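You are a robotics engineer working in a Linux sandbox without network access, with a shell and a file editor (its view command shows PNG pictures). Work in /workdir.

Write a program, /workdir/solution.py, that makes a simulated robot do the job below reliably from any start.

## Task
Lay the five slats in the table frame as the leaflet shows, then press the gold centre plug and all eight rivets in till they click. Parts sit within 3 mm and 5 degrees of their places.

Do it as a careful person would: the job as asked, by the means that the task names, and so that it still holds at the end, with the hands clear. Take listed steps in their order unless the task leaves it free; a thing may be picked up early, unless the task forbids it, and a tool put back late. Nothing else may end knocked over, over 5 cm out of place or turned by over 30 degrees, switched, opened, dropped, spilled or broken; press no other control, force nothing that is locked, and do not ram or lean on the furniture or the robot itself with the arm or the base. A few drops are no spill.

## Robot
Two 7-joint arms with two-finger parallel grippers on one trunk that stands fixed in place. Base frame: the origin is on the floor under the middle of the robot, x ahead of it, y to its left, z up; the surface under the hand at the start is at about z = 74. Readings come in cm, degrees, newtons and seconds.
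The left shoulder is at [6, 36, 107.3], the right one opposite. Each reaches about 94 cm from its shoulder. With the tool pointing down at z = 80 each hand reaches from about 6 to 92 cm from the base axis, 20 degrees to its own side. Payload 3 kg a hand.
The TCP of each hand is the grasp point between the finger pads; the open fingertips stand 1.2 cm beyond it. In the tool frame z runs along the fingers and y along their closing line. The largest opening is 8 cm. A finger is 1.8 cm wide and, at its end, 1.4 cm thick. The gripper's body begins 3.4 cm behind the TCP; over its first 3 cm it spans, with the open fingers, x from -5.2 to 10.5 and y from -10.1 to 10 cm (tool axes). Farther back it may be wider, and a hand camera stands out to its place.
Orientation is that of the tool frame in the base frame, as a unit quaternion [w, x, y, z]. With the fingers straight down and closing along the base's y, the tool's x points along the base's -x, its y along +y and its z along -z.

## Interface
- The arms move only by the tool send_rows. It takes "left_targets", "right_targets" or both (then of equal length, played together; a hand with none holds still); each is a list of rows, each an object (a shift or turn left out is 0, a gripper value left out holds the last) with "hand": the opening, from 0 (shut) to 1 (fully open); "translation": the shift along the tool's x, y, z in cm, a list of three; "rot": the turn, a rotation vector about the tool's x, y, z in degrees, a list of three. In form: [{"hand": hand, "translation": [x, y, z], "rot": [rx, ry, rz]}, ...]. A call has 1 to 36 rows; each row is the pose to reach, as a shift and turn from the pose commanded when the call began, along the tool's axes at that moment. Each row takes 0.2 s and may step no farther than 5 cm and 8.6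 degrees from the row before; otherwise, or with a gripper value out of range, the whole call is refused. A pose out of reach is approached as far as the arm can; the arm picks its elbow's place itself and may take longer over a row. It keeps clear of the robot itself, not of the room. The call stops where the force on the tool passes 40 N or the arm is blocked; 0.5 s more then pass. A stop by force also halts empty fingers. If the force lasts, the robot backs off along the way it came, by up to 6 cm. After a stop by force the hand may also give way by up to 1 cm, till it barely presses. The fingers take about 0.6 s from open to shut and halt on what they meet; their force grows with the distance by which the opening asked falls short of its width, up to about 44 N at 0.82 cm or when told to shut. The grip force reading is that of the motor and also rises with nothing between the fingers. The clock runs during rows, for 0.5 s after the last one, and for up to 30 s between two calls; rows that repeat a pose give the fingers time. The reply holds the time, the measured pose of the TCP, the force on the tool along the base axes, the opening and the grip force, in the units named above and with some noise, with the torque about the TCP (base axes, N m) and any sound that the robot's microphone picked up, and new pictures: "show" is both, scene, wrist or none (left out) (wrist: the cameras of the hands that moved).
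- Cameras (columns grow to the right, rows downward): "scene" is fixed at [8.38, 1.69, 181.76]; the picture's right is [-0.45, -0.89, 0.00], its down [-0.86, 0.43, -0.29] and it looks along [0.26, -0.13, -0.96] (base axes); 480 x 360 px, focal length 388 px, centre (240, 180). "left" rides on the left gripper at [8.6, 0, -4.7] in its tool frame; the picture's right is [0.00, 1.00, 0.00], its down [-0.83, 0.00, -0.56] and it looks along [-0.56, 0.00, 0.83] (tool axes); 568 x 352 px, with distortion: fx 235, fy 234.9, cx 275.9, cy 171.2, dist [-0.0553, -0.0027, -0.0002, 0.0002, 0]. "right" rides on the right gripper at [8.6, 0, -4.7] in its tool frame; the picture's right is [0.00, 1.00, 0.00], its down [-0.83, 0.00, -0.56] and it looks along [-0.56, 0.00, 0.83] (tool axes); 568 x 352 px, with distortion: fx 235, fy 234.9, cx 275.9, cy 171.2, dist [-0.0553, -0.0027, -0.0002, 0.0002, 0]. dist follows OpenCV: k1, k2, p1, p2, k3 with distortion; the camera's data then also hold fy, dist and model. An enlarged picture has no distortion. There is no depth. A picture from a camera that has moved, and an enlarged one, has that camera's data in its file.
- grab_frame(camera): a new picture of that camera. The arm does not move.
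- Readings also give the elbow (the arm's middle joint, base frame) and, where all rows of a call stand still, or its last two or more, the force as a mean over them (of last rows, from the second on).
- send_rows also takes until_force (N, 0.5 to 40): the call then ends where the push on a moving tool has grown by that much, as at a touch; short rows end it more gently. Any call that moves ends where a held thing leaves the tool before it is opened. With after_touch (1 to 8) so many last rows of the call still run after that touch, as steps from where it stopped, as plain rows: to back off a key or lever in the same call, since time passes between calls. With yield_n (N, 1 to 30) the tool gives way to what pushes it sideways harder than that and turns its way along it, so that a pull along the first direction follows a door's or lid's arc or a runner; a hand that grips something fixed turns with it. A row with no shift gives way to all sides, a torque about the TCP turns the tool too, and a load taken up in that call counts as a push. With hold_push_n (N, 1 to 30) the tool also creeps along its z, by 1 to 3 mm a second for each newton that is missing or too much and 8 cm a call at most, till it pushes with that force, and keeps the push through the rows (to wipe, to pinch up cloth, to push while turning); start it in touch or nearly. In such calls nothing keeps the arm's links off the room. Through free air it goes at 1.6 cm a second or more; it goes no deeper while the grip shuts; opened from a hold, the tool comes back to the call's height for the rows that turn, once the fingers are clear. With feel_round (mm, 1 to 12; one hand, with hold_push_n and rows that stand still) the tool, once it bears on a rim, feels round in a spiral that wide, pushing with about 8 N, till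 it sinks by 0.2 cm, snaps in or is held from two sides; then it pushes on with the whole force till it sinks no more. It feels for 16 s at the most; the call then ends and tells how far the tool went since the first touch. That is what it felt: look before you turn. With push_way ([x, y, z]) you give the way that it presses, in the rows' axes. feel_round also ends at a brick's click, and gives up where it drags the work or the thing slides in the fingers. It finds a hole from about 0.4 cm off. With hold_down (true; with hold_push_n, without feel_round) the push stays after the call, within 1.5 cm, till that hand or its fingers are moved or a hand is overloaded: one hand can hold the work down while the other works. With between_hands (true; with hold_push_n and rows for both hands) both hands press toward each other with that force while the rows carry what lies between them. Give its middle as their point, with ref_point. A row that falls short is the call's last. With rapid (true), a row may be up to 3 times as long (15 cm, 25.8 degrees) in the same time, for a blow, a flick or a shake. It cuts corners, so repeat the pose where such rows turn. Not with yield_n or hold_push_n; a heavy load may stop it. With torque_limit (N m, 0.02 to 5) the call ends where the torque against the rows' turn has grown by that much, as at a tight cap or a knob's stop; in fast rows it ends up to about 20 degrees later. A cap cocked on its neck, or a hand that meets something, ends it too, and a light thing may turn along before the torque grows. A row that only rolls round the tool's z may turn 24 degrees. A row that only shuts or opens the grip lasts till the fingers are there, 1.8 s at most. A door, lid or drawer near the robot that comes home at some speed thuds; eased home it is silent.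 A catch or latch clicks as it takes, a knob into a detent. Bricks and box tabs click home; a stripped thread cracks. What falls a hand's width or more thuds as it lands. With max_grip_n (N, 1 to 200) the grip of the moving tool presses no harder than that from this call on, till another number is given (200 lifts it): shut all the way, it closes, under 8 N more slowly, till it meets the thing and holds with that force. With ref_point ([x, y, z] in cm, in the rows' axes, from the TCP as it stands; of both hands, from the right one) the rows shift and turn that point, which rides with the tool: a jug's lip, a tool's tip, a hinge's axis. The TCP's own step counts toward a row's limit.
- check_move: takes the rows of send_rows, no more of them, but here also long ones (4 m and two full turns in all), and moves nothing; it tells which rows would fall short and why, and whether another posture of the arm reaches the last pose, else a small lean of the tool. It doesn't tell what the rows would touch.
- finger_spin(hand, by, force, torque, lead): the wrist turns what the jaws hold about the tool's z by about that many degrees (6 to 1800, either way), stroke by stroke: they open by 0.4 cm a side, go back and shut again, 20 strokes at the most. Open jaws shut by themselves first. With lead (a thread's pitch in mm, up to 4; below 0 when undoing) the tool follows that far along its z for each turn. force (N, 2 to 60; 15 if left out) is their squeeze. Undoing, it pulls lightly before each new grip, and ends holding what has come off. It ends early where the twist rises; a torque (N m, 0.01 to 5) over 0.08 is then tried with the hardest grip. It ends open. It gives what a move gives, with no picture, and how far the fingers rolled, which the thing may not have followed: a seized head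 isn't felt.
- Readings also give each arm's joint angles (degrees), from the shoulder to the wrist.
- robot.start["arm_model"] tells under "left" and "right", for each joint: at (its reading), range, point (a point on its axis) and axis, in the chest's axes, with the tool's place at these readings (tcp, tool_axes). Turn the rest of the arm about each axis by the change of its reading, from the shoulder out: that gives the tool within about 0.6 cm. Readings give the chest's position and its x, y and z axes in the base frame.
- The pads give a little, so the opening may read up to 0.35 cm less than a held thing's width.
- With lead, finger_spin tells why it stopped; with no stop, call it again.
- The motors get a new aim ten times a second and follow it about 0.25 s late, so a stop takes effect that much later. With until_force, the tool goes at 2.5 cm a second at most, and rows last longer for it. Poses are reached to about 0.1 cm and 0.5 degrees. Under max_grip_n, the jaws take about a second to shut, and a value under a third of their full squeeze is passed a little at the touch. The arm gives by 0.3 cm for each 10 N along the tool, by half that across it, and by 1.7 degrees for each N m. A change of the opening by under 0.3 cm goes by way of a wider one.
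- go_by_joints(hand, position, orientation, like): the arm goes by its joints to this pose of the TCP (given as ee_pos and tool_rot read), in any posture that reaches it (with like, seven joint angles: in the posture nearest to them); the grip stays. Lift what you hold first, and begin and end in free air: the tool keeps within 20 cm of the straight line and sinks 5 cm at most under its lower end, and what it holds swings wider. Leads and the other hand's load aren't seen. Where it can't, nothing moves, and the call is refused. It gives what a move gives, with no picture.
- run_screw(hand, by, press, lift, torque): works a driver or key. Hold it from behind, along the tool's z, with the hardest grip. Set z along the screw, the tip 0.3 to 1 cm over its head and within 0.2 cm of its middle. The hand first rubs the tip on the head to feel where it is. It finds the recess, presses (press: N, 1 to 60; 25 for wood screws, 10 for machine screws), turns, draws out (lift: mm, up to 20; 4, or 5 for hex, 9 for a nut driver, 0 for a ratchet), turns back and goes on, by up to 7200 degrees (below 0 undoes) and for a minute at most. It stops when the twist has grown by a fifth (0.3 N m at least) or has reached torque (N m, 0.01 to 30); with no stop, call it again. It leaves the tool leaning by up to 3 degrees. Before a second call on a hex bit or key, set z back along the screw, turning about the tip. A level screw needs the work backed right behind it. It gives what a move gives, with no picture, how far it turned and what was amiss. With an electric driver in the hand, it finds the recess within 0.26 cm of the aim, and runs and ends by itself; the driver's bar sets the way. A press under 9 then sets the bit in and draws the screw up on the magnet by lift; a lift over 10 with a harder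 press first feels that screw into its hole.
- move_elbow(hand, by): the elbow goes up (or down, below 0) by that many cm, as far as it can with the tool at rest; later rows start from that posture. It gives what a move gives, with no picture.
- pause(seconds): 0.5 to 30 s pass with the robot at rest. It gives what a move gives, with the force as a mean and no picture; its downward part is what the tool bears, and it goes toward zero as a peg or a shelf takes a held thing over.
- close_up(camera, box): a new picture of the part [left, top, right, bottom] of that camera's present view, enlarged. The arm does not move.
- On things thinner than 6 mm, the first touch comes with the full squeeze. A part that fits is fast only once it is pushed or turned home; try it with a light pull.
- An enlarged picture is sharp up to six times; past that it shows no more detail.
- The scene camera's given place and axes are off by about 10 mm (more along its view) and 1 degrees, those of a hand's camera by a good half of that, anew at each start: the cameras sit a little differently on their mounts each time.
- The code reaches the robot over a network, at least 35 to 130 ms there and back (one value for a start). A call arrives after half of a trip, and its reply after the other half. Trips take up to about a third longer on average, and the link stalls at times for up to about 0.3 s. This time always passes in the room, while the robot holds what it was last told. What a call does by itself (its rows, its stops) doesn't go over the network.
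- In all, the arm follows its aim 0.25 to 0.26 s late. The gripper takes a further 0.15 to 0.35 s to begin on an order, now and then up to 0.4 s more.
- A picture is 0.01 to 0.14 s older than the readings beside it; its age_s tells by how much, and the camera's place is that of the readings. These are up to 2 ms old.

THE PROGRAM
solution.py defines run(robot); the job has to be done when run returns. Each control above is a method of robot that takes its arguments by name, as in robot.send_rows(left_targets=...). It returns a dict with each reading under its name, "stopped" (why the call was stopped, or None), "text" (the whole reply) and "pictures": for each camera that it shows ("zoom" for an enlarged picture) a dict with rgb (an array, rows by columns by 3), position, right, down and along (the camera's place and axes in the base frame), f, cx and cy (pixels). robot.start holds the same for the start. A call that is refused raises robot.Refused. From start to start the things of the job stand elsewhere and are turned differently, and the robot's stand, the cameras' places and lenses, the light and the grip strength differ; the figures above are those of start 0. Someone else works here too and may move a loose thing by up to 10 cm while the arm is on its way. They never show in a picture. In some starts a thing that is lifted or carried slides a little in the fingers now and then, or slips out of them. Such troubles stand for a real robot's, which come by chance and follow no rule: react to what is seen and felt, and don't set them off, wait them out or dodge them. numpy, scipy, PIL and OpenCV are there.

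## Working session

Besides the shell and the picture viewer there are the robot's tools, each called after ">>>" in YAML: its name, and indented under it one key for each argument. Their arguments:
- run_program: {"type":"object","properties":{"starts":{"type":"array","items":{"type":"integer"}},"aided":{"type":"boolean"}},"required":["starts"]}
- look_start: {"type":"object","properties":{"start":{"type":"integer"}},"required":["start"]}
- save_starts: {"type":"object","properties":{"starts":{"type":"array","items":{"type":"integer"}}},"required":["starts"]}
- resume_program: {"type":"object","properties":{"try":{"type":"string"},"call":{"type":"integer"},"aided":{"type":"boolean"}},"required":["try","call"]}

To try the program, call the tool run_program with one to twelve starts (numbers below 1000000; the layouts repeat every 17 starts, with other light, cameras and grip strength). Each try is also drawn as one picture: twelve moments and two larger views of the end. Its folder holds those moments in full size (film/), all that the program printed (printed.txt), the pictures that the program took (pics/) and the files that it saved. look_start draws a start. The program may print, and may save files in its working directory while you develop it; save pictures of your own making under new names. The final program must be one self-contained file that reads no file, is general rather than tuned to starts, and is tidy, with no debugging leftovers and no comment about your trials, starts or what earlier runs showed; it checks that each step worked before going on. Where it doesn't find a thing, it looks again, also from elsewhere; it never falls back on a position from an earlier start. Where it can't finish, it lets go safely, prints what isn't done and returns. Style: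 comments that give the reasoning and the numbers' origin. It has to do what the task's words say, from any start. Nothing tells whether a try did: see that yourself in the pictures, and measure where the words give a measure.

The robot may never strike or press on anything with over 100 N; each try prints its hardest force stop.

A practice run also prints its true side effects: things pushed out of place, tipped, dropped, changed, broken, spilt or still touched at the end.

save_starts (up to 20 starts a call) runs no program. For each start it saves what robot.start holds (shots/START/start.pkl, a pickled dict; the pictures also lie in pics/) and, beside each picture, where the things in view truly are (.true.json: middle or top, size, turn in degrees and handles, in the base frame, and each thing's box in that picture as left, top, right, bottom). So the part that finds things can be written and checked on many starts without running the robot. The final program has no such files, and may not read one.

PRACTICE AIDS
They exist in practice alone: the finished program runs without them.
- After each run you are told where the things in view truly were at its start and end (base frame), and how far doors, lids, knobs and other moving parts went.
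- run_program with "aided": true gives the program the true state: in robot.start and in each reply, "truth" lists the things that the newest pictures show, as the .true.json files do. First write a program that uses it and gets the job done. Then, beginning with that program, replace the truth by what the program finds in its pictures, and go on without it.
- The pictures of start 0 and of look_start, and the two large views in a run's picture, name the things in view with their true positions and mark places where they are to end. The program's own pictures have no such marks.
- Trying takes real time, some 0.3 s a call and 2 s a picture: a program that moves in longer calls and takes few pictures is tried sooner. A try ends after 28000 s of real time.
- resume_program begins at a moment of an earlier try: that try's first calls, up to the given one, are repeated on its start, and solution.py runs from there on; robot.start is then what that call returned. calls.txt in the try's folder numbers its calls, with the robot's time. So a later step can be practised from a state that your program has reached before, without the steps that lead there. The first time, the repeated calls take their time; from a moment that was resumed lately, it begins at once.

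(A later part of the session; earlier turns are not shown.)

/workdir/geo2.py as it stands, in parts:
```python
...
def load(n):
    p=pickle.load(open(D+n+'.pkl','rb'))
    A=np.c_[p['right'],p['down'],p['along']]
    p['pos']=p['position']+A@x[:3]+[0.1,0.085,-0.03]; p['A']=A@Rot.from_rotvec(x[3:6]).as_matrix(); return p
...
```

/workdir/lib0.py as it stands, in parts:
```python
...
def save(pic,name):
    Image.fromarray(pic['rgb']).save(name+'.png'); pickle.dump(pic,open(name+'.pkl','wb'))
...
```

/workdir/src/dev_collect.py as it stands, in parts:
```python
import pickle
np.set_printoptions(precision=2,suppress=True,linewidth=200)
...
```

>>> run_program:
  starts: [0,9,13,5]
  aided: true

```text
start 0: the program ran to its end; ended at 124 s after 89 calls; force stops 0; side effects: none; picture: runs/007_start0/film.png
truly, at the start (base frame, cm): long teak slat middle [46.0, 12.2, 75.8], turned -90.0 degrees; middling teak slat middle [46.0, 19.2, 75.8], turned 90.0 degrees; middling teak slat middle [46.0, -28.2, 75.8], turned -90.0 degrees; short teak slat middle [46.0, 26.2, 75.8], turned 90.0 degrees; short teak slat middle [53.4, -34.5, 75.8], turned 94.0 degrees; black push rivet middle [46.7, 39.1, 75.5], turned 43.0 degrees; black push rivet middle [40.5, 36.1, 75.5], turned -97.0 degrees; black push rivet middle [53.1, 36.1, 75.5], turned -168.0 degrees; black push rivet middle [42.6, -49.6, 76.6], turned -180.0 degrees; black push rivet middle [62.4, -26.4, 76.6], turned -19.0 degrees; black push rivet middle [56.9, -42.5, 76.6], turned -175.0 degrees; black push rivet middle [41.4, -55.4, 75.5], turned 125.0 degrees; gold centre plug middle [29.3, -38.1, 76.6], turned 131.0 degrees; table leaflet middle [77.3, -1.9, 87.3], turned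 -84.0 degrees; side table frame middle [46.0, -8.0, 77.1], turned -90.0 degrees; table job board middle [46.0, -8.0, 75.7], turned -90.0 degrees
truly, at the end (base frame, cm): long teak slat middle [46.0, 12.2, 75.8], turned -90.0 degrees; middling teak slat middle [46.0, 19.2, 75.8], turned 90.0 degrees; middling teak slat middle [46.0, -28.2, 75.8], turned -90.0 degrees; short teak slat middle [46.0, 26.2, 75.8], turned 90.0 degrees; short teak slat middle [53.4, -34.5, 75.8], turned 94.0 degrees; black push rivet middle [46.7, 39.1, 75.5], turned 43.0 degrees; black push rivet middle [40.5, 36.1, 75.5], turned -97.0 degrees; black push rivet middle [53.1, 36.1, 75.5], turned -168.0 degrees; black push rivet middle [42.6, -49.6, 76.6], turned -180.0 degrees; black push rivet middle [62.4, -26.4, 76.6], turned -19.0 degrees; black push rivet middle [56.9, -42.5, 76.6], turned -175.0 degrees; black push rivet middle [41.4, -55.4, 75.5], turned 125.0 degrees; gold centre plug middle [29.3, -38.1, 76.6], turned 131.0 degrees; side table frame middle [46.0, -8.0, 77.1], turned -90.0 degrees; table job board middle [46.0, -8.0, 75.7], turned -90.0 degrees
t el [ 19.77  35.19 136.81] [  8.6  10.8  -7.6 144.    2.9  25.5  43.5]
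black push rivet 53.1 36.1 left el [ 19.82  35.83 136.66] [  1.9  10.2  -1.9 145.    0.8  24.7  -0.6]
black push rivet 30.4 28.5 left el [  9.47  34.34 139.64] [ 13.7  -8.    5.  163.8   1.8  43.8  62.1]
err 0.22715215144029288
black push rivet 30.4 28.5 left el [  9.57  34.65 139.87] [ 16.2  -8.    1.5 164.2   0.3  44.   17.5]
err 0.2481739298934036
cal right el [ 18.02 -30.16 137.11] [ 14.2   9.5  17.3 124.7   8.2  63.5  27. ]
cal right el [ 13.91 -30.83 138.77] [ 14.    1.9  20.  140.1  -3.3  42.9 -18.4]
cal right el [ 10.9  -31.14 139.26] [ 11.   -2.7  26.9 156.5 -47.1  14.4  82.7]
cal right el [ 14.45 -30.64 138.5 ] [ 13.2   3.6  23.8 139.    5.3  37.8  87.8]
survey right el [  2.49 -36.2  139.83] [  1.7 -20.6  -0.6 141.8   0.3  78.5   1.2]
err 0.20813309367588784
survey right el [  5.24 -37.77 139.97] [ -7.8 -15.4 -12.5 136.6  -9.9  77.5 -15.5]
survey right el [ 15.02 -37.04 138.53] [ -2.    1.7  -6.7 117.8  -2.8  80.5  -7.9]
err 0.27373865880123055
middling teak slat 46.0 -28.2 right el [  5.49 -34.24 139.96] [  7.4 -14.7  12.  159.7   5.2  34.9  59.9]
middling teak slat 46.0 -28.2 right el [  3.02 -36.69 139.83] [ 11.8 -19.9   1.1 164.2   0.8  35.8  12. ]
short teak slat 53.4 -34.5 right el [ 11.38 -35.07 139.69] [  3.2  -5.    4.4 148.8   0.6  36.2  52.3]
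short teak slat 53.4 -34.5 right el [  9.59 -35.87 139.82] [  3.7  -8.3  -1.7 153.1  -0.7  35.    2.6]
black push rivet 42.6 -49.6 right el [ 12.94 -38.67 139.16] [ -9.6  -1.8 -10.5 159.8  -0.3  22.1  25.1]
black push rivet 42.6 -49.6 right el [ 12.72 -38.74 138.98] [ -8.9  -1.8 -12.4 159.6  -1.6  22.5 -19.6]
black push rivet 62.4 -26.4 right el [ 24.9  -32.18 133.81] [ 13.2  21.3  -2.6 124.2   1.4  34.3  54.4]
black push rivet 62.4 -26.4 right el [ 25.1  -33.79 133.93] [  4.8  21.2   4.8 124.7  -3.   34.   11.9]
black push rivet 56.9 -42.5 right el [ 21.45 -37.13 136.01] [ -0.1  14.   -6.3 136.6   3.5  29.6  35.7]
black push rivet 56.9 -42.5 right el [ 21.41 -37.95 136.31] [ -6.8  13.6  -0.6 136.8  -0.4  29.6  -7.1]
black push rivet 41.4 -55.4 right el [ 14.32 -39.94 138.48] [-14.6   2.1 -13.6 157.4   1.2  20.5  15.8]
black push rivet 41.4 -55.4 right el [ 14.63 -40.37 138.18] [-16.8   2.4 -12.2 157.1   1.8  20.6 -30.5]
gold centre plug 29.3 -38.1 right el [  7.4  -35.96 139.84] [ -6.5 -12.    2.6 168.3   0.9  43.5  39.8]
gold centre plug 29.3 -38.1 right el [  7.07 -36.64 140.04] [ -2.4 -12.3  -3.3 168.1  -0.7  44.2  -4.5]

start 9: the program ran to its end; ended at 123 s after 89 calls; force stops 0; side effects: none; picture: runs/007_start9/film.png
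truly, at the start (base frame, cm): long teak slat middle [61.0, 27.2, 75.8], turned -90.0 degrees; middling teak slat middle [61.0, 34.2, 75.8], turned 90.0 degrees; middling teak slat middle [61.0, -13.2, 75.8], turned -90.0 degrees; short teak slat middle [61.0, 41.2, 75.8], turned 90.0 degrees; short teak slat middle [67.3, -21.3, 75.8], turned 101.0 degrees; black push rivet middle [46.3, 45.4, 76.6], turned -73.0 degrees; black push rivet middle [43.8, 30.4, 75.3], turned -158.0 degrees; black push rivet middle [45.4, 39.2, 76.6], turned 84.0 degrees; black push rivet middle [67.4, 53.3, 75.5], turned 67.0 degrees; black push rivet middle [64.2, -41.5, 75.5], turned 107.0 degrees; black push rivet middle [77.3, -29.1, 76.6], turned 42.0 degrees; black push rivet middle [49.9, -32.7, 76.6], turned 46.0 degrees; black push rivet middle [63.1, -29.4, 76.7], turned 111.0 degrees; gold centre plug middle [45.8, -25.8, 76.6], turned -78.0 degrees; side table frame middle [61.0, 7.0, 77.1], turned -90.0 degrees; table job board middle [61.0, 7.0, 75.7], turned -90.0 degrees
truly, at the end (base frame, cm): long teak slat middle [61.0, 27.2, 75.8], turned -90.0 degrees; middling teak slat middle [61.0, 34.2, 75.8], turned 90.0 degrees; middling teak slat middle [61.0, -13.2, 75.8], turned -90.0 degrees; short teak slat middle [61.0, 41.2, 75.8], turned 90.0 degrees; short teak slat middle [67.3, -21.3, 75.8], turned 101.0 degrees; black push rivet middle [46.3, 45.4, 76.6], turned -73.0 degrees; black push rivet middle [43.8, 30.4, 75.3], turned -158.0 degrees; black push rivet middle [45.4, 39.2, 76.6], turned 84.0 degrees; black push rivet middle [67.4, 53.3, 75.5], turned 67.0 degrees; black push rivet middle [64.2, -41.5, 75.5], turned 107.0 degrees; black push rivet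 middle [77.3, -29.1, 76.6], turned 42.0 degrees; black push rivet middle [49.9, -32.7, 76.6], turned 46.0 degrees; black push rivet middle [63.1, -29.4, 76.7], turned 111.0 degrees; gold centre plug middle [45.8, -25.8, 76.6], turned -78.0 degrees; side table frame middle [61.0, 7.0, 77.1], turned -90.0 degrees; table job board middle [61.0, 7.0, 75.7], turned -90.0 degrees
2004610881878103
black push rivet 45.4 39.2 left el [ 13.66  36.94 139.22] [ -1.2  -1.1  -3.4 158.6  -0.1  22.7  -4.8]
black push rivet 67.4 53.3 left el [ 29.39  39.5  129.81] [ -5.2  31.8 -10.4 109.4   8.9  39.7  24.2]
black push rivet 67.4 53.3 left el [ 28.59  41.5  130.19] [-13.5  31.3  -2.5 109.3   1.6  39.7 -17. ]
err 0.3181813700492273
cal right el [ 30.8  -21.54 122.43] [26.8 48.2 12.3 63.5  2.6 85.2 35.8]
cal right el [ 27.52 -24.13 128.98] [ 23.1  34.5  17.6  92.3 -13.1  60.1  -9.6]
cal right el [ 21.25 -21.85 132.69] [ 44.3  24.7  -1.6 116.8 -29.5  26.6  67.8]
cal right el [ 25.65 -20.8  128.28] [36.7 35.3  2.9 89.9  4.3 54.5 91.6]
err 0.3687779074728141
survey right el [ 18.32 -32.48 137.43] [ 13.1   8.8   3.1 108.5   5.   82.   15. ]
survey right el [ 17.16 -35.97 138.06] [  3.5   5.4  -4.8 113.3   0.   81.3  -1.2]
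err 0.2779545138852013
survey right el [ 27.82 -33.33 131.64] [ 7.  27.7 -1.6 81.3  2.4 91.1  4.8]
err 0.3026413318737479
middling teak slat 61.0 -13.2 right el [ 20.12 -28.41 135.5 ] [ 27.7  15.2   0.4 121.2   0.1  43.2  73.1]
middling teak slat 61.0 -13.2 right el [ 18.86 -30.44 136.7 ] [ 20.7  10.6   4.3 128.5  -1.2  41.2  26. ]
short teak slat 67.3 -21.3 right el [ 23.16 -29.62 134.15] [ 21.3  19.   -3.  115.6   1.1  45.5  62.4]
short teak slat 67.3 -21.3 right el [ 21.83 -32.1  135.75] [ 12.9  14.9   2.  122.4  -0.4  42.4  15.1]
err 0.3978399331195849
black push rivet 64.2 -41.5 right el [ 26.57 -35.82 132.82] [  4.7  24.1  -9.5 121.7   6.1  34.7  36.3]
err 0.3653559876964941
black push rivet 64.2 -41.5 right el [ 26.66 -37.75 132.81] [ -4.1  24.3  -1.2 122.3   0.8  33.4  -5.9]
black push rivet 77.3 -29.1 right el [ 33.15 -31.41 124.91] [11.8 42.8 -7.2 87.2  6.5 50.7 47.1]
black push rivet 77.3 -29.1 right el [ 33.21 -33.61 124.92] [ 5.  42.   0.9 88.6 -0.7 49.4  6.3]
black push rivet 49.9 -32.7 right el [ 17.21 -34.28 138.06] [ 13.    5.   -7.4 150.2   1.4  24.5  49.3]
black push rivet 49.9 -32.7 right el [ 16.65 -35.09 138.27] [  9.1   4.6  -4.5 151.1   0.4  24.3   4.3]
black push rivet 63.1 -29.4 right el [ 25.1  -31.92 133.73] [ 15.5  22.1  -8.1 123.4   5.5  35.   48.4]
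black push rivet 63.1 -29.4 right el [ 24.85 -33.81 133.47] [  7.3  21.   -0.6 124.7   0.6  34.    6.2]
gold centre plug 45.8 -25.8 right el [ 14.57 -33.31 138.67] [ 19.2   1.5  -3.8 155.2   0.3  23.6  60.3]
err 0.27593357797171525
gold centre plug 45.8 -25.8 right el [ 14.33 -33.75 138.83] [ 17.9   0.9  -2.7 156.    0.1  23.3  14.9]
err 0.2539685019840071

start 13: the program ran to its end; ended at 128 s after 89 calls; force stops 0; side effects: none; picture: runs/007_start13/film.png
truly, at the start (base frame, cm): long teak slat middle [46.0, 12.2, 75.8], turned -90.0 degrees; middling teak slat middle [46.0, 19.2, 75.8], turned 90.0 degrees; middling teak slat middle [46.0, -28.2, 75.8], turned -90.0 degrees; short teak slat middle [57.3, 40.8, 74.7], turned -90.0 degrees; short teak slat middle [46.0, -35.2, 75.8], turned -90.0 degrees; black push rivet middle [38.5, 37.3, 75.5], turned -4.0 degrees; black push rivet middle [56.6, 29.0, 76.6], turned 132.0 degrees; black push rivet middle [41.3, 25.6, 76.6], turned -109.0 degrees; black push rivet middle [35.3, 40.7, 75.5], turned -91.0 degrees; black push rivet middle [62.2, -33.8, 76.6], turned 106.0 degrees; black push rivet middle [29.5, -39.8, 76.6], turned 24.0 degrees; black push rivet middle [46.5, -54.0, 75.5], turned -178.0 degrees; black push rivet middle [59.1, -34.3, 76.6], turned 168.0 degrees; gold centre plug middle [54.3, -51.8, 75.5], turned -60.0 degrees; side table frame middle [46.0, -8.0, 77.1], turned -90.0 degrees; table job board middle [46.0, -8.0, 75.7], turned -90.0 degrees
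truly, at the end (base frame, cm): long teak slat middle [46.0, 12.2, 75.8], turned -90.0 degrees; middling teak slat middle [46.0, 19.2, 75.8], turned 90.0 degrees; middling teak slat middle [46.0, -28.2, 75.8], turned -90.0 degrees; short teak slat middle [57.3, 40.8, 74.7], turned -90.0 degrees; short teak slat middle [46.0, -35.2, 75.8], turned -90.0 degrees; black push rivet middle [38.5, 37.3, 75.5], turned -4.0 degrees; black push rivet middle [56.6, 29.0, 76.6], turned 132.0 degrees; black push rivet middle [41.3, 25.6, 76.6], turned -109.0 degrees; black push rivet middle [35.3, 40.7, 75.5], turned -91.0 degrees; black push rivet middle [62.2, -33.8, 76.6], turned 106.0 degrees; black push rivet middle [29.5, -39.8, 76.6], turned 24.0 degrees; black push rivet middle [46.5, -54.0, 75.5], turned -178.0 degrees; black push rivet middle [59.1, -34.3, 76.6], turned 168.0 degrees; gold centre plug middle [54.3, -51.8, 75.5], turned -60.0 degrees; side table frame middle [46.0, -8.0, 77.1], turned -90.0 degrees; table job board middle [46.0, -8.0, 75.7], turned -90.0 degrees
139.32] [ 10.4  -4.1   8.  162.5   2.3  21.8  61.4]
black push rivet 41.3 25.6 left el [ 11.16  34.5  139.62] [ 12.9  -5.2   4.2 164.    0.4  20.9  16.7]
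black push rivet 35.3 40.7 left el [ 10.19  36.91 139.47] [ -2.9  -7.2  -5.3 166.4  -0.5  30.8  37.3]
black push rivet 35.3 40.7 left el [ 10.05  37.49 139.44] [ -0.1  -7.8 -10.4 167.1  -2.8  30.5  -7.7]
err 0.27766886753829567
cal right el [ 17.9  -30.04 137.03] [ 17.1   9.8  14.4 124.3   9.1  63.8  26.5]
cal right el [ 13.6  -31.03 138.57] [ 17.1   1.6  17.1 140.3  -3.3  42.7 -18.3]
cal right el [ 11.08 -31.41 138.97] [ 14.   -3.   24.2 156.4 -47.1  15.1  82.8]
cal right el [ 14.22 -30.57 138.08] [ 15.7   3.8  21.2 138.8   5.4  37.6  87.5]
survey right el [  2.76 -36.65 139.74] [  3.9 -20.6  -2.5 141.7   0.   78.7   1.6]
err 0.2524297721414417
survey right el [  4.94 -37.77 140.06] [ -5.9 -15.5 -14.2 136.8 -10.6  77.7 -14.8]
err 0.295494067540654
survey right el [ 15.37 -37.4  138.34] [ -0.2   2.   -8.6 117.4  -2.6  80.6  -8. ]
middling teak slat 46.0 -28.2 right el [  5.57 -34.6  139.85] [  8.9 -15.   10.6 159.6   4.2  35.2  60.7]
middling teak slat 46.0 -28.2 right el [  2.78 -36.75 140.04] [ 13.3 -19.9  -0.5 164.4   0.1  35.2  12.8]
short teak slat 46.0 -35.2 right el [  4.48 -35.58 139.77] [  3.4 -17.4   5.1 162.1   2.5  35.7  51.3]
short teak slat 46.0 -35.2 right el [  2.16 -37.26 139.57] [  7.1 -21.5  -6.6 165.9  -3.8  35.5   4.2]
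black push rivet 62.2 -33.8 right el [ 24.6  -34.13 134.29] [  8.5  20.3  -5.3 126.3   2.4  33.5  46.3]
black push rivet 62.2 -33.8 right el [ 24.54 -35.62 134.24] [  0.   19.8   2.3 126.8  -1.2  33.6   2.9]
black push rivet 29.5 -39.8 right el [  7.76 -36.69 139.78] [ -4.7 -11.5  -3.6 167.5   0.1  43.7  36.9]
err 0.3174868067570271
black push rivet 29.5 -39.8 right el [  8.05 -37.09 139.67] [ -1.4 -10.9  -8.8 167.3  -3.6  43.5  -6.8]
black push rivet 46.5 -54.0 right el [ 17.44 -39.81 137.54] [ -9.7   7.  -13.2 150.2   5.4  23.1  17.4]
black push rivet 46.5 -54.0 right el [ 17.09 -40.7  137.68] [-14.5   6.9  -9.6 150.1   2.   23.1 -25.9]
black push rivet 59.1 -34.3 right el [ 22.94 -34.49 135.32] [  7.9  16.3  -5.1 132.6   3.2  31.1  45.2]
black push rivet 59.1 -34.3 right el [ 22.49 -35.96 135.25] [  0.6  15.9   1.2 133.3  -1.   30.5   2.7]
gold centre plug 54.3 -51.8 right el [ 21.74 -39.24 135.69] [ -6.4  15.1 -10.6 137.5   5.6  28.   23.4]
gold centre plug 54.3 -51.8 right el [ 21.41 -40.16 135.82] [-14.4  14.8  -3.8 137.4   2.3  27.9 -20.1]
err 0.2083266665599988

start 5: the program ran to its end; ended at 128 s after 89 calls; force stops 0; side effects: none; picture: runs/007_start5/film.png
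truly, at the start (base frame, cm): long teak slat middle [66.0, 22.2, 75.8], turned -90.0 degrees; middling teak slat middle [66.0, 29.2, 75.8], turned 90.0 degrees; middling teak slat middle [66.0, -18.2, 75.8], turned -90.0 degrees; short teak slat middle [60.5, 50.1, 75.1], turned 73.0 degrees; short teak slat middle [66.0, -25.2, 75.8], turned -90.0 degrees; black push rivet middle [82.1, 29.2, 76.6], turned 157.0 degrees; black push rivet middle [50.1, 42.2, 76.6], turned -162.0 degrees; black push rivet middle [67.7, 36.2, 76.6], turned -105.0 degrees; black push rivet middle [81.0, 40.5, 76.6], turned -144.0 degrees; black push rivet middle [62.2, -46.9, 75.5], turned -118.0 degrees; black push rivet middle [68.0, -45.0, 75.5], turned -40.0 degrees; black push rivet middle [63.3, -39.7, 76.6], turned 176.0 degrees; black push rivet middle [77.5, -39.6, 76.6], turned -168.0 degrees; gold centre plug middle [57.2, -42.6, 75.5], turned 50.0 degrees; side table frame middle [66.0, 2.0, 77.1], turned -90.0 degrees; table job board middle [66.0, 2.0, 75.7], turned -90.0 degrees
truly, at the end (base frame, cm): long teak slat middle [66.0, 22.2, 75.8], turned -90.0 degrees; middling teak slat middle [66.0, 29.2, 75.8], turned 90.0 degrees; middling teak slat middle [66.0, -18.2, 75.8], turned -90.0 degrees; short teak slat middle [60.5, 50.1, 75.1], turned 73.0 degrees; short teak slat middle [66.0, -25.2, 75.8], turned -90.0 degrees; black push rivet middle [82.1, 29.2, 76.6], turned 157.0 degrees; black push rivet middle [50.1, 42.2, 76.6], turned -162.0 degrees; black push rivet middle [67.7, 36.2, 76.6], turned -105.0 degrees; black push rivet middle [81.0, 40.5, 76.6], turned -144.0 degrees; black push rivet middle [62.2, -46.9, 75.5], turned -118.0 degrees; black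 push rivet middle [68.0, -45.0, 75.5], turned -40.0 degrees; black push rivet middle [63.3, -39.7, 76.6], turned 176.0 degrees; black push rivet middle [77.5, -39.6, 76.6], turned -168.0 degrees; gold centre plug middle [57.2, -42.6, 75.5], turned 50.0 degrees
 push rivet 50.1 42.2 left el [ 16.94  37.36 138.03] [ -4.7   5.2  -3.4 150.1   1.   24.7  -9. ]
black push rivet 67.7 36.2 left el [ 27.92  34.01 131.49] [  7.   27.5  -6.5 114.2   4.6  38.7  42.5]
black push rivet 67.7 36.2 left el [ 27.85  36.77 131.69] [ -1.6  26.8   1.4 115.3  -1.   37.7   0.2]
black push rivet 81.0 40.5 left el [ 35.49  36.08 121.69] [ 1.9 49.5 -6.8 75.4  6.6 55.8 38.9]
black push rivet 81.0 40.5 left el [ 34.97  37.84 122.09] [-4.1 48.5  0.8 76.7 -0.8 54.8 -2.9]
cal right el [ 33.07 -22.8  120.07] [23.7 52.8 10.3 55.   1.9 89.8 31. ]
cal right el [ 29.15 -25.61 128.11] [ 19.2  36.7  15.9  87.8 -12.6  62.  -16.2]
cal right el [ 22.68 -23.09 132.44] [ 39.7  25.7  -3.6 116.2 -26.4  24.   59.6]
cal right el [ 27.75 -21.93 127.84] [32.8 36.9  0.7 86.9  5.5 56.2 85.3]
survey right el [ 22.6  -33.38 135.31] [ 8.7 15.9  1.6 98.7  2.9 85.1  9.7]
survey right el [ 21.92 -37.15 135.59] [ -1.   14.8  -5.1 100.3  -0.8  84.8  -5.9]
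survey right el [ 32.59 -34.88 126.32] [ 2.8 40.1 -2.1 60.7  1.7 99.2  1.1]
middling teak slat 66.0 -18.2 right el [ 22.44 -28.97 134.57] [ 24.3  18.9  -2.8 116.    1.4  45.1  65.3]
middling teak slat 66.0 -18.2 right el [ 21.2  -31.31 135.8 ] [ 16.3  14.3   2.  122.9  -0.4  42.6  18.8]
short teak slat 66.0 -25.2 right el [ 21.77 -31.03 135.19] [ 19.3  15.9  -4.3 120.5   1.8  43.9  58.7]
short teak slat 66.0 -25.2 right el [ 20.39 -32.86 136.66] [ 11.7  11.8  -0.4 126.4   0.2  41.9  11.1]
black push rivet 62.2 -46.9 right el [ 25.87 -37.3  133.05] [  1.5  23.2 -11.7 124.1   8.   33.3  29.2]
black push rivet 62.2 -46.9 right el [ 25.6  -38.96 133.25] [ -7.1  22.5  -3.8 124.9   2.2  32.5 -12.4]
black push rivet 68.0 -45.0 right el [ 28.97 -36.37 130.53] [  2.6  30.3 -10.7 111.8   8.6  38.7  31.4]
black push rivet 68.0 -45.0 right el [ 28.58 -38.7  130.39] [ -6.   29.5  -2.5 112.2   2.3  38.7  -9.7]
black push rivet 63.3 -39.7 right el [ 25.29 -35.2  133.65] [  7.   21.9  -9.9 123.9   6.7  34.7  37.3]
black push rivet 63.3 -39.7 right el [ 25.31 -36.74 133.82] [ -1.2  21.5  -2.5 124.2   1.5  34.2  -5. ]
black push rivet 77.5 -39.6 right el [ 33.49 -34.74 125.  ] [ 5.4 42.7 -9.6 87.9  8.3 50.1 38.1]
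black push rivet 77.5 -39.6 right el [ 33.57 -37.2  125.17] [-1.9 42.1 -1.3 88.2  1.3 49.9 -3.4]
gold centre plug 57.2 -42.6 right el [ 22.71 -36.24 135.51] [  5.   16.3 -11.1 135.7   5.9  28.3  34.1]
gold centre plug 57.2 -42.6 right el [ 22.07 -37.41 135.74] [ -3.3  15.7  -3.9 136.    2.4  28.5  -9.4]
err 0.24083189157584756
```

```bash
cd /workdir; sed -i "s/^import pickle$/import pickle,sys\nsys.stdout=open('log.txt','w',buffering=1)/" src/dev_collect.py; cat src/a_core.py src/dev_collect.py > solution.py
```

```text
(no output)
```

>>> run_program:
  starts: [1,2,4,6,8,10,11,12,15,16]
  aided: true

```text
start 1: the program ran to its end; ended at 121 s after 89 calls; force stops 0; side effects: none; picture: runs/008_start1/film.png
truly, at the start (base frame, cm): long teak slat middle [61.0, 27.2, 75.8], turned -90.0 degrees; middling teak slat middle [61.0, 34.2, 75.8], turned 90.0 degrees; middling teak slat middle [61.0, -13.2, 75.8], turned -90.0 degrees; short teak slat middle [61.0, 41.2, 75.8], turned 90.0 degrees; short teak slat middle [61.0, -20.2, 75.8], turned -90.0 degrees; black push rivet middle [62.1, 56.1, 75.5], turned 149.0 degrees; black push rivet middle [50.4, 55.6, 75.5], turned -55.0 degrees; black push rivet middle [56.4, 56.1, 75.5], turned 2.0 degrees; black push rivet middle [61.3, 51.9, 75.5], turned -64.0 degrees; black push rivet middle [56.1, -38.7, 75.5], turned -80.0 degrees; black push rivet middle [62.5, -36.6, 75.5], turned 110.0 degrees; black push rivet middle [45.6, -22.4, 76.6], turned -76.0 degrees; black push rivet middle [52.8, -37.8, 75.5], turned 30.0 degrees; gold centre plug middle [62.3, -30.5, 76.7], turned 76.0 degrees; side table frame middle [61.0, 7.0, 77.1], turned -90.0 degrees; table job board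 middle [61.0, 7.0, 75.7], turned -90.0 degrees
truly, at the end (base frame, cm): long teak slat middle [61.0, 27.2, 75.8], turned -90.0 degrees; middling teak slat middle [61.0, 34.2, 75.8], turned 90.0 degrees; middling teak slat middle [61.0, -13.2, 75.8], turned -90.0 degrees; short teak slat middle [61.0, 41.2, 75.8], turned 90.0 degrees; short teak slat middle [61.0, -20.2, 75.8], turned -90.0 degrees; black push rivet middle [62.1, 56.1, 75.5], turned 149.0 degrees; black push rivet middle [50.4, 55.6, 75.5], turned -55.0 degrees; black push rivet middle [56.4, 56.1, 75.5], turned 2.0 degrees; black push rivet middle [61.3, 51.9, 75.5], turned -64.0 degrees; black push rivet middle [56.1, -38.7, 75.5], turned -80.0 degrees; black push rivet middle [62.5, -36.6, 75.5], turned 110.0 degrees; black push rivet middle [45.6, -22.4, 76.6], turned -76.0 degrees; black push rivet middle [52.8, -37.8, 75.5], turned 30.0 degrees; gold centre plug middle [62.3, -30.5, 76.7], turned 76.0 degrees; side table frame middle [61.0, 7.0, 77.1], turned -90.0 degrees; table job board middle [61.0, 7.0, 75.7], turned -90.0 degrees

start 2: the program ran to its end; ended at 129 s after 89 calls; force stops 0; side effects: none; picture: runs/008_start2/film.png
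truly, at the start (base frame, cm): long teak slat middle [61.0, 22.2, 75.8], turned -90.0 degrees; middling teak slat middle [61.0, 29.2, 75.8], turned 90.0 degrees; middling teak slat middle [61.0, -18.2, 75.8], turned -90.0 degrees; short teak slat middle [61.0, 36.2, 75.8], turned 90.0 degrees; short teak slat middle [61.0, -25.2, 75.8], turned -90.0 degrees; black push rivet middle [71.0, 48.3, 75.5], turned -157.0 degrees; black push rivet middle [61.2, 49.3, 75.5], turned 65.0 degrees; black push rivet middle [77.8, 31.4, 76.6], turned -85.0 degrees; black push rivet middle [53.7, 50.2, 75.5], turned 110.0 degrees; black push rivet middle [77.5, -36.2, 76.6], turned -46.0 degrees; black push rivet middle [47.3, -23.9, 76.6], turned -174.0 degrees; black push rivet middle [63.6, -41.8, 75.5], turned -87.0 degrees; black push rivet middle [54.2, -37.4, 76.6], turned 60.0 degrees; gold centre plug middle [46.0, -27.7, 76.6], turned -175.0 degrees; side table frame middle [61.0, 2.0, 77.1], turned -90.0 degrees; table job board middle [61.0, 2.0, 75.7], turned -90.0 degrees
truly, at the end (base frame, cm): long teak slat middle [61.0, 22.2, 75.8], turned -90.0 degrees; middling teak slat middle [61.0, 29.2, 75.8], turned 90.0 degrees; middling teak slat middle [61.0, -18.2, 75.8], turned -90.0 degrees; short teak slat middle [61.0, 36.2, 75.8], turned 90.0 degrees; short teak slat middle [61.0, -25.2, 75.8], turned -90.0 degrees; black push rivet middle [71.0, 48.3, 75.5], turned -157.0 degrees; black push rivet middle [61.2, 49.3, 75.5], turned 65.0 degrees; black push rivet middle [77.8, 31.4, 76.6], turned -85.0 degrees; black push rivet middle [53.7, 50.2, 75.5], turned 110.0 degrees; black push rivet middle [77.5, -36.2, 76.6], turned -46.0 degrees; black push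 rivet middle [47.3, -23.9, 76.6], turned -174.0 degrees; black push rivet middle [63.6, -41.8, 75.5], turned -87.0 degrees; black push rivet middle [54.2, -37.4, 76.6], turned 60.0 degrees; gold centre plug middle [46.0, -27.7, 76.6], turned -175.0 degrees; side table frame middle [61.0, 2.0, 77.1], turned -90.0 degrees

start 4: the program ran to its end; ended at 121 s after 89 calls; force stops 0; side effects: none; picture: runs/008_start4/film.png
truly, at the start (base frame, cm): long teak slat middle [46.0, 12.2, 75.8], turned -90.0 degrees; middling teak slat middle [46.0, 19.2, 75.8], turned 90.0 degrees; middling teak slat middle [44.3, -26.4, 75.8], turned -90.0 degrees; short teak slat middle [46.0, 26.2, 75.8], turned 90.0 degrees; short teak slat middle [46.0, -35.2, 75.8], turned -90.0 degrees; black push rivet middle [36.1, 34.5, 76.6], turned -178.0 degrees; black push rivet middle [60.0, 31.5, 76.6], turned 34.0 degrees; black push rivet middle [29.2, 16.9, 76.6], turned 128.0 degrees; black push rivet middle [56.1, -49.9, 76.6], turned -172.0 degrees; black push rivet middle [62.7, -33.2, 76.6], turned 19.0 degrees; black push rivet middle [32.9, -32.0, 76.6], turned -101.0 degrees; black push rivet middle [54.5, -46.9, 76.6], turned -79.0 degrees; gold centre plug middle [47.9, -55.1, 75.5], turned -159.0 degrees; side table frame middle [46.0, -8.0, 77.1], turned -90.0 degrees; table job board middle [46.0, -8.0, 75.7], turned -90.0 degrees; table leaflet middle [78.2, -4.6, 87.3], turned -97.0 degrees
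truly, at the end (base frame, cm): long teak slat middle [46.0, 12.2, 75.8], turned -90.0 degrees; middling teak slat middle [46.0, 19.2, 75.8], turned 90.0 degrees; middling teak slat middle [44.3, -26.4, 75.8], turned -90.0 degrees; short teak slat middle [46.0, 26.2, 75.8], turned 90.0 degrees; short teak slat middle [46.0, -35.2, 75.8], turned -90.0 degrees; black push rivet middle [36.1, 34.5, 76.6], turned -178.0 degrees; black push rivet middle [60.0, 31.5, 76.6], turned 34.0 degrees; black push rivet middle [29.2, 16.9, 76.6], turned 128.0 degrees; black push rivet middle [56.1, -49.9, 76.6], turned -172.0 degrees; black push rivet middle [62.7, -33.2, 76.6], turned 19.0 degrees; black push rivet middle [32.9, -32.0, 76.6], turned -101.0 degrees; black push rivet middle [54.5, -46.9, 76.6], turned -79.0 degrees; gold centre plug middle [47.9, -55.1, 75.5], turned -159.0 degrees; side table frame middle [46.0, -8.0, 77.1], turned -90.0 degrees; table job board middle [46.0, -8.0, 75.7], turned -90.0 degrees

start 6: the program ran to its end; ended at 130 s after 89 calls; force stops 0; side effects: none; picture: runs/008_start6/film.png
truly, at the start (base frame, cm): long teak slat middle [56.0, 17.2, 75.8], turned -90.0 degrees; middling teak slat middle [56.0, 24.2, 75.8], turned 90.0 degrees; middling teak slat middle [56.0, -23.2, 75.8], turned -90.0 degrees; short teak slat middle [53.1, 31.9, 75.8], turned 90.0 degrees; short teak slat middle [56.0, -30.2, 75.8], turned -90.0 degrees; black push rivet middle [46.5, 46.6, 75.5], turned -133.0 degrees; black push rivet middle [44.4, 42.0, 75.5], turned 161.0 degrees; black push rivet middle [70.1, 39.2, 76.6], turned 114.0 degrees; black push rivet middle [69.9, 32.9, 76.6], turned 21.0 degrees;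 black push rivet middle [69.0, -40.2, 76.6], turned -124.0 degrees; black push rivet middle [52.5, -47.2, 75.5], turned -101.0 degrees; black push rivet middle [44.0, -41.4, 76.6], turned -152.0 degrees; black push rivet middle [39.5, -25.3, 76.6], turned 27.0 degrees; gold centre plug middle [82.7, -34.7, 75.1], turned 86.0 degrees; side table frame middle [56.0, -3.0, 77.1], turned -90.0 degrees; table leaflet middle [87.4, -3.9, 87.3], turned -87.0 degrees
truly, at the end (base frame, cm): long teak slat middle [56.0, 17.2, 75.8], turned -90.0 degrees; middling teak slat middle [56.0, 24.2, 75.8], turned 90.0 degrees; middling teak slat middle [56.0, -23.2, 75.8], turned -90.0 degrees; short teak slat middle [53.1, 31.9, 75.8], turned 90.0 degrees; short teak slat middle [56.0, -30.2, 75.8], turned -90.0 degrees; black push rivet middle [46.5, 46.6, 75.5], turned -133.0 degrees; black push rivet middle [44.4, 42.0, 75.5], turned 161.0 degrees; black push rivet middle [70.1, 39.2, 76.6], turned 114.0 degrees; black push rivet middle [69.9, 32.9, 76.6], turned 21.0 degrees; black push rivet middle [69.0, -40.2, 76.6], turned -124.0 degrees; black push rivet middle [52.5, -47.2, 75.5], turned -101.0 degrees; black push rivet middle [44.0, -41.4, 76.6], turned -152.0 degrees; black push rivet middle [39.5, -25.3, 76.6], turned 27.0 degrees; gold centre plug middle [82.7, -34.7, 75.1], turned 86.0 degrees; side table frame middle [56.0, -3.0, 77.1], turned -90.0 degrees; table job board middle [56.0, -3.0, 75.7], turned -90.0 degrees

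start 8: the program ran to its end; ended at 117 s after 87 calls; force stops 0; side effects: none; picture: runs/008_start8/film.png
truly, at the start (base frame, cm): long teak slat middle [46.0, 17.2, 75.8], turned -90.0 degrees; middling teak slat middle [46.0, 24.2, 75.8], turned 90.0 degrees; middling teak slat middle [46.0, -23.2, 75.8], turned -90.0 degrees; short teak slat middle [46.0, 31.2, 75.8], turned 90.0 degrees; short teak slat middle [46.0, -30.2, 75.8], turned -90.0 degrees; black push rivet middle [39.3, 44.1, 75.5], turned 170.0 degrees; black push rivet middle [62.0, 37.5, 76.6], turned -18.0 degrees; black push rivet middle [56.0, 46.7, 75.5], turned -91.0 degrees; black push rivet middle [61.1, 34.3, 76.6], turned 177.0 degrees; black push rivet middle [57.6, -35.6, 76.6], turned 76.0 degrees; black push rivet middle [44.9, -46.8, 75.5], turned -154.0 degrees; black push rivet middle [62.8, -23.3, 76.6], turned 70.0 degrees; black push rivet middle [57.0, -44.9, 76.6], turned 84.0 degrees; gold centre plug middle [49.5, -45.3, 76.6], turned 170.0 degrees; table leaflet middle [77.7, -1.5, 87.3], turned -94.0 degrees; side table frame middle [46.0, -3.0, 77.1], turned -90.0 degrees
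truly, at the end (base frame, cm): long teak slat middle [46.0, 17.2, 75.8], turned -90.0 degrees; middling teak slat middle [46.0, 24.2, 75.8], turned 90.0 degrees; middling teak slat middle [46.0, -23.2, 75.8], turned -90.0 degrees; short teak slat middle [46.0, 31.2, 75.8], turned 90.0 degrees; short teak slat middle [46.0, -30.2, 75.8], turned -90.0 degrees; black push rivet middle [39.3, 44.1, 75.5], turned 170.0 degrees; black push rivet middle [62.0, 37.5, 76.6], turned -18.0 degrees; black push rivet middle [56.0, 46.7, 75.5], turned -91.0 degrees; black push rivet middle [61.1, 34.3, 76.6], turned 177.0 degrees; black push rivet middle [57.6, -35.6, 76.6], turned 76.0 degrees; black push rivet middle [44.9, -46.8, 75.5], turned -154.0 degrees; black push rivet middle [62.8, -23.3, 76.6], turned 70.0 degrees; black push rivet middle [57.0, -44.9, 76.6], turned 84.0 degrees; gold centre plug middle [49.5, -45.3, 76.6], turned 170.0 degrees; side table frame middle [46.0, -3.0, 77.1], turned -90.0 degrees; table job board middle [46.0, -3.0, 75.7], turned -90.0 degrees

start 10: the program ran to its end; ended at 126 s after 89 calls; force stops 0; side effects: none; picture: runs/008_start10/film.png
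truly, at the start (base frame, cm): long teak slat middle [61.0, 27.2, 75.8], turned -90.0 degrees; middling teak slat middle [73.7, 36.9, 75.8], turned 89.0 degrees; middling teak slat middle [61.0, -13.2, 75.8], turned -90.0 degrees; short teak slat middle [46.1, 52.2, 75.6], turned 180.0 degrees; short teak slat middle [61.0, -20.2, 75.8], turned -90.0 degrees; black push rivet middle [59.1, 50.9, 75.5], turned -65.0 degrees; black push rivet middle [48.8, 32.4, 76.6], turned -65.0 degrees; black push rivet middle [76.3, 51.0, 75.5], turned 128.0 degrees; black push rivet middle [60.1, 54.0, 75.5], turned -18.0 degrees; black push rivet middle [75.6, -33.1, 76.6], turned 130.0 degrees; black push rivet middle [68.9, -34.3, 76.6], turned -138.0 degrees; black push rivet middle [61.1, -40.3, 75.5], turned -110.0 degrees; black push rivet middle [57.8, -24.9, 76.6], turned -133.0 degrees; gold centre plug middle [55.8, -37.1, 75.5], turned 134.0 degrees; side table frame middle [61.0, 7.0, 77.1], turned -90.0 degrees; table job board middle [61.0, 7.0, 75.7], turned -90.0 degrees
truly, at the end (base frame, cm): long teak slat middle [61.0, 27.2, 75.8], turned -90.0 degrees; middling teak slat middle [73.7, 36.9, 75.8], turned 89.0 degrees; middling teak slat middle [61.0, -13.2, 75.8], turned -90.0 degrees; short teak slat middle [46.1, 52.2, 75.6], turned 180.0 degrees; short teak slat middle [61.0, -20.2, 75.8], turned -90.0 degrees; black push rivet middle [59.1, 50.9, 75.5], turned -65.0 degrees; black push rivet middle [48.8, 32.4, 76.6], turned -65.0 degrees; black push rivet middle [76.3, 51.0, 75.5], turned 128.0 degrees; black push rivet middle [60.1, 54.0, 75.5], turned -18.0 degrees; black push rivet middle [75.6, -33.1, 76.6], turned 130.0 degrees; black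 push rivet middle [68.9, -34.3, 76.6], turned -138.0 degrees; black push rivet middle [61.1, -40.3, 75.5], turned -110.0 degrees; black push rivet middle [57.8, -24.9, 76.6], turned -133.0 degrees; gold centre plug middle [55.8, -37.1, 75.5], turned 134.0 degrees; side table frame middle [61.0, 7.0, 77.1], turned -90.0 degrees; table job board middle [61.0, 7.0, 75.7], turned -90.0 degrees

start 11: the program ran to its end; ended at 116 s after 85 calls; force stops 0; side effects: none; picture: runs/008_start11/film.png
truly, at the start (base frame, cm): long teak slat middle [51.0, 17.2, 75.8], turned -90.0 degrees; middling teak slat middle [51.0, 24.2, 75.8], turned 90.0 degrees; middling teak slat middle [51.0, -23.2, 75.8], turned -90.0 degrees; short teak slat middle [44.5, 32.6, 75.8], turned 94.0 degrees; short teak slat middle [51.0, -30.2, 75.8], turned -90.0 degrees; black push rivet middle [58.6, 47.2, 75.5], turned -141.0 degrees; black push rivet middle [47.7, 43.5, 75.5], turned -155.0 degrees; black push rivet middle [58.3, 30.0, 76.6], turned -178.0 degrees; black push rivet middle [53.3, 41.1, 75.5], turned 130.0 degrees; black push rivet middle [46.5, -43.5, 76.6], turned -129.0 degrees; black push rivet middle [63.5, -40.5, 76.6], turned -149.0 degrees; black push rivet middle [59.5, -45.0, 76.6], turned 4.0 degrees; black push rivet middle [39.7, -35.5, 76.6], turned 76.0 degrees; gold centre plug middle [54.0, -50.1, 75.5], turned 43.0 degrees; side table frame middle [51.0, -3.0, 77.1], turned -90.0 degrees; table job board middle [51.0, -3.0, 75.7], turned -90.0 degrees
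truly, at the end (base frame, cm): long teak slat middle [51.0, 17.2, 75.8], turned -90.0 degrees; middling teak slat middle [51.0, 24.2, 75.8], turned 90.0 degrees; middling teak slat middle [51.0, -23.2, 75.8], turned -90.0 degrees; short teak slat middle [44.5, 32.6, 75.8], turned 94.0 degrees; short teak slat middle [51.0, -30.2, 75.8], turned -90.0 degrees; black push rivet middle [58.6, 47.2, 75.5], turned -141.0 degrees; black push rivet middle [47.7, 43.5, 75.5], turned -155.0 degrees; black push rivet middle [58.3, 30.0, 76.6], turned -178.0 degrees; black push rivet middle [53.3, 41.1, 75.5], turned 130.0 degrees; black push rivet middle [46.5, -43.5, 76.6], turned -129.0 degrees; black push rivet middle [63.5, -40.5, 76.6], turned -149.0 degrees; black push rivet middle [59.5, -45.0, 76.6], turned 4.0 degrees; black push rivet middle [39.7, -35.5, 76.6], turned 76.0 degrees; gold centre plug middle [54.0, -50.1, 75.5], turned 43.0 degrees; side table frame middle [51.0, -3.0, 77.1], turned -90.0 degrees; table job board middle [51.0, -3.0, 75.7], turned -90.0 degrees

start 12: the program ran to its end; ended at 127 s after 89 calls; force stops 0; side effects: none; picture: runs/008_start12/film.png
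truly, at the start (base frame, cm): long teak slat middle [56.0, 12.2, 75.8], turned -90.0 degrees; middling teak slat middle [56.0, 19.2, 75.8], turned 90.0 degrees; middling teak slat middle [56.0, -28.2, 75.8], turned -90.0 degrees; short teak slat middle [71.4, 39.1, 75.5], turned 14.0 degrees; short teak slat middle [56.0, -35.2, 75.8], turned -90.0 degrees; black push rivet middle [49.5, 38.8, 75.5], turned 4.0 degrees; black push rivet middle [42.1, 31.7, 76.6], turned -45.0 degrees; black push rivet middle [58.4, 38.3, 75.5], turned 113.0 degrees; black push rivet middle [49.2, 26.8, 76.6], turned -84.0 degrees; black push rivet middle [46.8, -46.3, 76.6], turned -149.0 degrees; black push rivet middle [58.4, -49.6, 76.6], turned 108.0 degrees; black push rivet middle [51.4, -55.7, 75.5], turned -32.0 degrees; black push rivet middle [70.5, -41.3, 76.6], turned 84.0 degrees; gold centre plug middle [63.1, -52.0, 75.5], turned 93.0 degrees; side table frame middle [56.0, -8.0, 77.1], turned -90.0 degrees; table job board middle [56.0, -8.0, 75.7], turned -90.0 degrees
truly, at the end (base frame, cm): long teak slat middle [56.0, 12.2, 75.8], turned -90.0 degrees; middling teak slat middle [56.0, 19.2, 75.8], turned 90.0 degrees; middling teak slat middle [56.0, -28.2, 75.8], turned -90.0 degrees; short teak slat middle [71.4, 39.1, 75.5], turned 14.0 degrees; short teak slat middle [56.0, -35.2, 75.8], turned -90.0 degrees; black push rivet middle [49.5, 38.8, 75.5], turned 4.0 degrees; black push rivet middle [42.1, 31.7, 76.6], turned -45.0 degrees; black push rivet middle [58.4, 38.3, 75.5], turned 113.0 degrees; black push rivet middle [49.2, 26.8, 76.6], turned -84.0 degrees; black push rivet middle [46.8, -46.3, 76.6], turned -149.0 degrees; black push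 rivet middle [58.4, -49.6, 76.6], turned 108.0 degrees; black push rivet middle [51.4, -55.7, 75.5], turned -32.0 degrees; black push rivet middle [70.5, -41.3, 76.6], turned 84.0 degrees; gold centre plug middle [63.1, -52.0, 75.5], turned 93.0 degrees; side table frame middle [56.0, -8.0, 77.1], turned -90.0 degrees; table job board middle [56.0, -8.0, 75.7], turned -90.0 degrees

start 15: the program ran to its end; ended at 121 s after 89 calls; force stops 0; side effects: none; picture: runs/008_start15/film.png
truly, at the start (base frame, cm): long teak slat middle [46.0, 17.2, 75.8], turned -90.0 degrees; middling teak slat middle [46.0, 24.2, 75.8], turned 90.0 degrees; middling teak slat middle [46.0, -23.2, 75.8], turned -90.0 degrees; short teak slat middle [46.0, 31.2, 75.8], turned 90.0 degrees; short teak slat middle [46.0, -30.2, 75.8], turned -90.0 degrees; black push rivet middle [48.6, 43.0, 75.5], turned -159.0 degrees; black push rivet middle [32.2, 34.0, 76.6], turned -83.0 degrees; black push rivet middle [33.3, 41.5, 75.5], turned 142.0 degrees; black push rivet middle [44.2, 45.1, 75.5], turned -27.0 degrees; black push rivet middle [39.4, -47.4, 75.5], turned 93.0 degrees; black push rivet middle [42.8, -43.9, 76.6], turned 67.0 degrees; black push rivet middle [36.0, -46.4, 75.2], turned 7.0 degrees; black push rivet middle [62.4, -23.8, 76.6], turned -73.0 degrees; gold centre plug middle [61.7, -34.7, 76.6], turned 86.0 degrees; side table frame middle [46.0, -3.0, 77.1], turned -90.0 degrees; table job board middle [46.0, -3.0, 75.7], turned -90.0 degrees
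truly, at the end (base frame, cm): long teak slat middle [46.0, 17.2, 75.8], turned -90.0 degrees; middling teak slat middle [46.0, 24.2, 75.8], turned 90.0 degrees; middling teak slat middle [46.0, -23.2, 75.8], turned -90.0 degrees; short teak slat middle [46.0, 31.2, 75.8], turned 90.0 degrees; short teak slat middle [46.0, -30.2, 75.8], turned -90.0 degrees; black push rivet middle [48.6, 43.0, 75.5], turned -159.0 degrees; black push rivet middle [32.2, 34.0, 76.6], turned -83.0 degrees; black push rivet middle [33.3, 41.5, 75.5], turned 142.0 degrees; black push rivet middle [44.2, 45.1, 75.5], turned -27.0 degrees; black push rivet middle [39.4, -47.4, 75.5], turned 93.0 degrees; black push rivet middle [42.8, -43.9, 76.6], turned 67.0 degrees; black push rivet middle [36.0, -46.4, 75.2], turned 7.0 degrees; black push rivet middle [62.4, -23.8, 76.6], turned -73.0 degrees; gold centre plug middle [61.7, -34.7, 76.6], turned 86.0 degrees; side table frame middle [46.0, -3.0, 77.1], turned -90.0 degrees; table job board middle [46.0, -3.0, 75.7], turned -90.0 degrees

start 16: the program ran to its end; ended at 121 s after 87 calls; force stops 0; side effects: none; picture: runs/008_start16/film.png
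truly, at the start (base frame, cm): long teak slat middle [61.0, 17.2, 75.8], turned -90.0 degrees; middling teak slat middle [64.0, 23.9, 75.8], turned 96.0 degrees; middling teak slat middle [61.0, -23.2, 75.8], turned -90.0 degrees; short teak slat middle [61.0, 31.2, 75.8], turned 90.0 degrees; short teak slat middle [61.0, -30.2, 75.8], turned -90.0 degrees; black push rivet middle [66.7, 47.0, 75.5], turned 91.0 degrees; black push rivet middle [63.6, 46.5, 75.5], turned 25.0 degrees; black push rivet middle [71.2, 41.0, 75.5], turned -128.0 degrees; black push rivet middle [49.9, 41.1, 75.5], turned -95.0 degrees; black push rivet middle [75.5, -39.5, 76.6], turned 34.0 degrees; black push rivet middle [74.2, -34.9, 76.6], turned -82.0 degrees; black push rivet middle [69.6, -49.0, 75.5], turned -83.0 degrees; black push rivet middle [51.3, -40.8, 76.6], turned 30.0 degrees; gold centre plug middle [46.4, -38.6, 76.6], turned 145.0 degrees; side table frame middle [61.0, -3.0, 77.1], turned -90.0 degrees; table job board middle [61.0, -3.0, 75.7], turned -90.0 degrees
truly, at the end (base frame, cm): long teak slat middle [61.0, 17.2, 75.8], turned -90.0 degrees; middling teak slat middle [64.0, 23.9, 75.8], turned 96.0 degrees; middling teak slat middle [61.0, -23.2, 75.8], turned -90.0 degrees; short teak slat middle [61.0, 31.2, 75.8], turned 90.0 degrees; short teak slat middle [61.0, -30.2, 75.8], turned -90.0 degrees; black push rivet middle [66.7, 47.0, 75.5], turned 91.0 degrees; black push rivet middle [63.6, 46.5, 75.5], turned 25.0 degrees; black push rivet middle [71.2, 41.0, 75.5], turned -128.0 degrees; black push rivet middle [49.9, 41.1, 75.5], turned -95.0 degrees; black push rivet middle [75.5, -39.5, 76.6], turned 34.0 degrees; black push rivet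 middle [74.2, -34.9, 76.6], turned -82.0 degrees; black push rivet middle [69.6, -49.0, 75.5], turned -83.0 degrees; black push rivet middle [51.3, -40.8, 76.6], turned 30.0 degrees; gold centre plug middle [46.4, -38.6, 76.6], turned 145.0 degrees; side table frame middle [61.0, -3.0, 77.1], turned -90.0 degrees
```

```bash
cd /workdir; grep -h -E "STOP|no " runs/008*/log.txt runs/007*/printed.txt; python3 - <<'EOF'
import pickle,glob,numpy as np,cv2
from PIL import Image
fs=sorted(glob.glob('runs/00[78]*/data.pkl'),key=lambda f:int(f.split('start')[1].split('/')[0]))
rows=[]
for f in fs:
    d=pickle.load(open(f,'rb')); V=d['views']
    sel=[V[0]]+[[v for v in V if v['tag']=='survey' and v['side']==s][1] for s in('left','right')]
    ims=[cv2.resize(v['pic']['rgb'],(300,186),interpolation=cv2.INTER_AREA) for v in sel]
    cv2.putText(ims[0],f.split('start')[1].split('/')[0],(5,20),0,0.7,(255,255,0),2)
    rows.append(np.hstack(ims))
Image.fromarray(np.hstack([np.vstack(rows[:7]),np.vstack(rows[7:])])).save('my/a.png')
EOF
```

```text
no view black push rivet [58.6 47.2 75.5]
no view black push rivet [58.6 47.2 75.5]
no view black push rivet [66.7 47.  75.5]
no view black push rivet [56.  46.7 75.5]
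```

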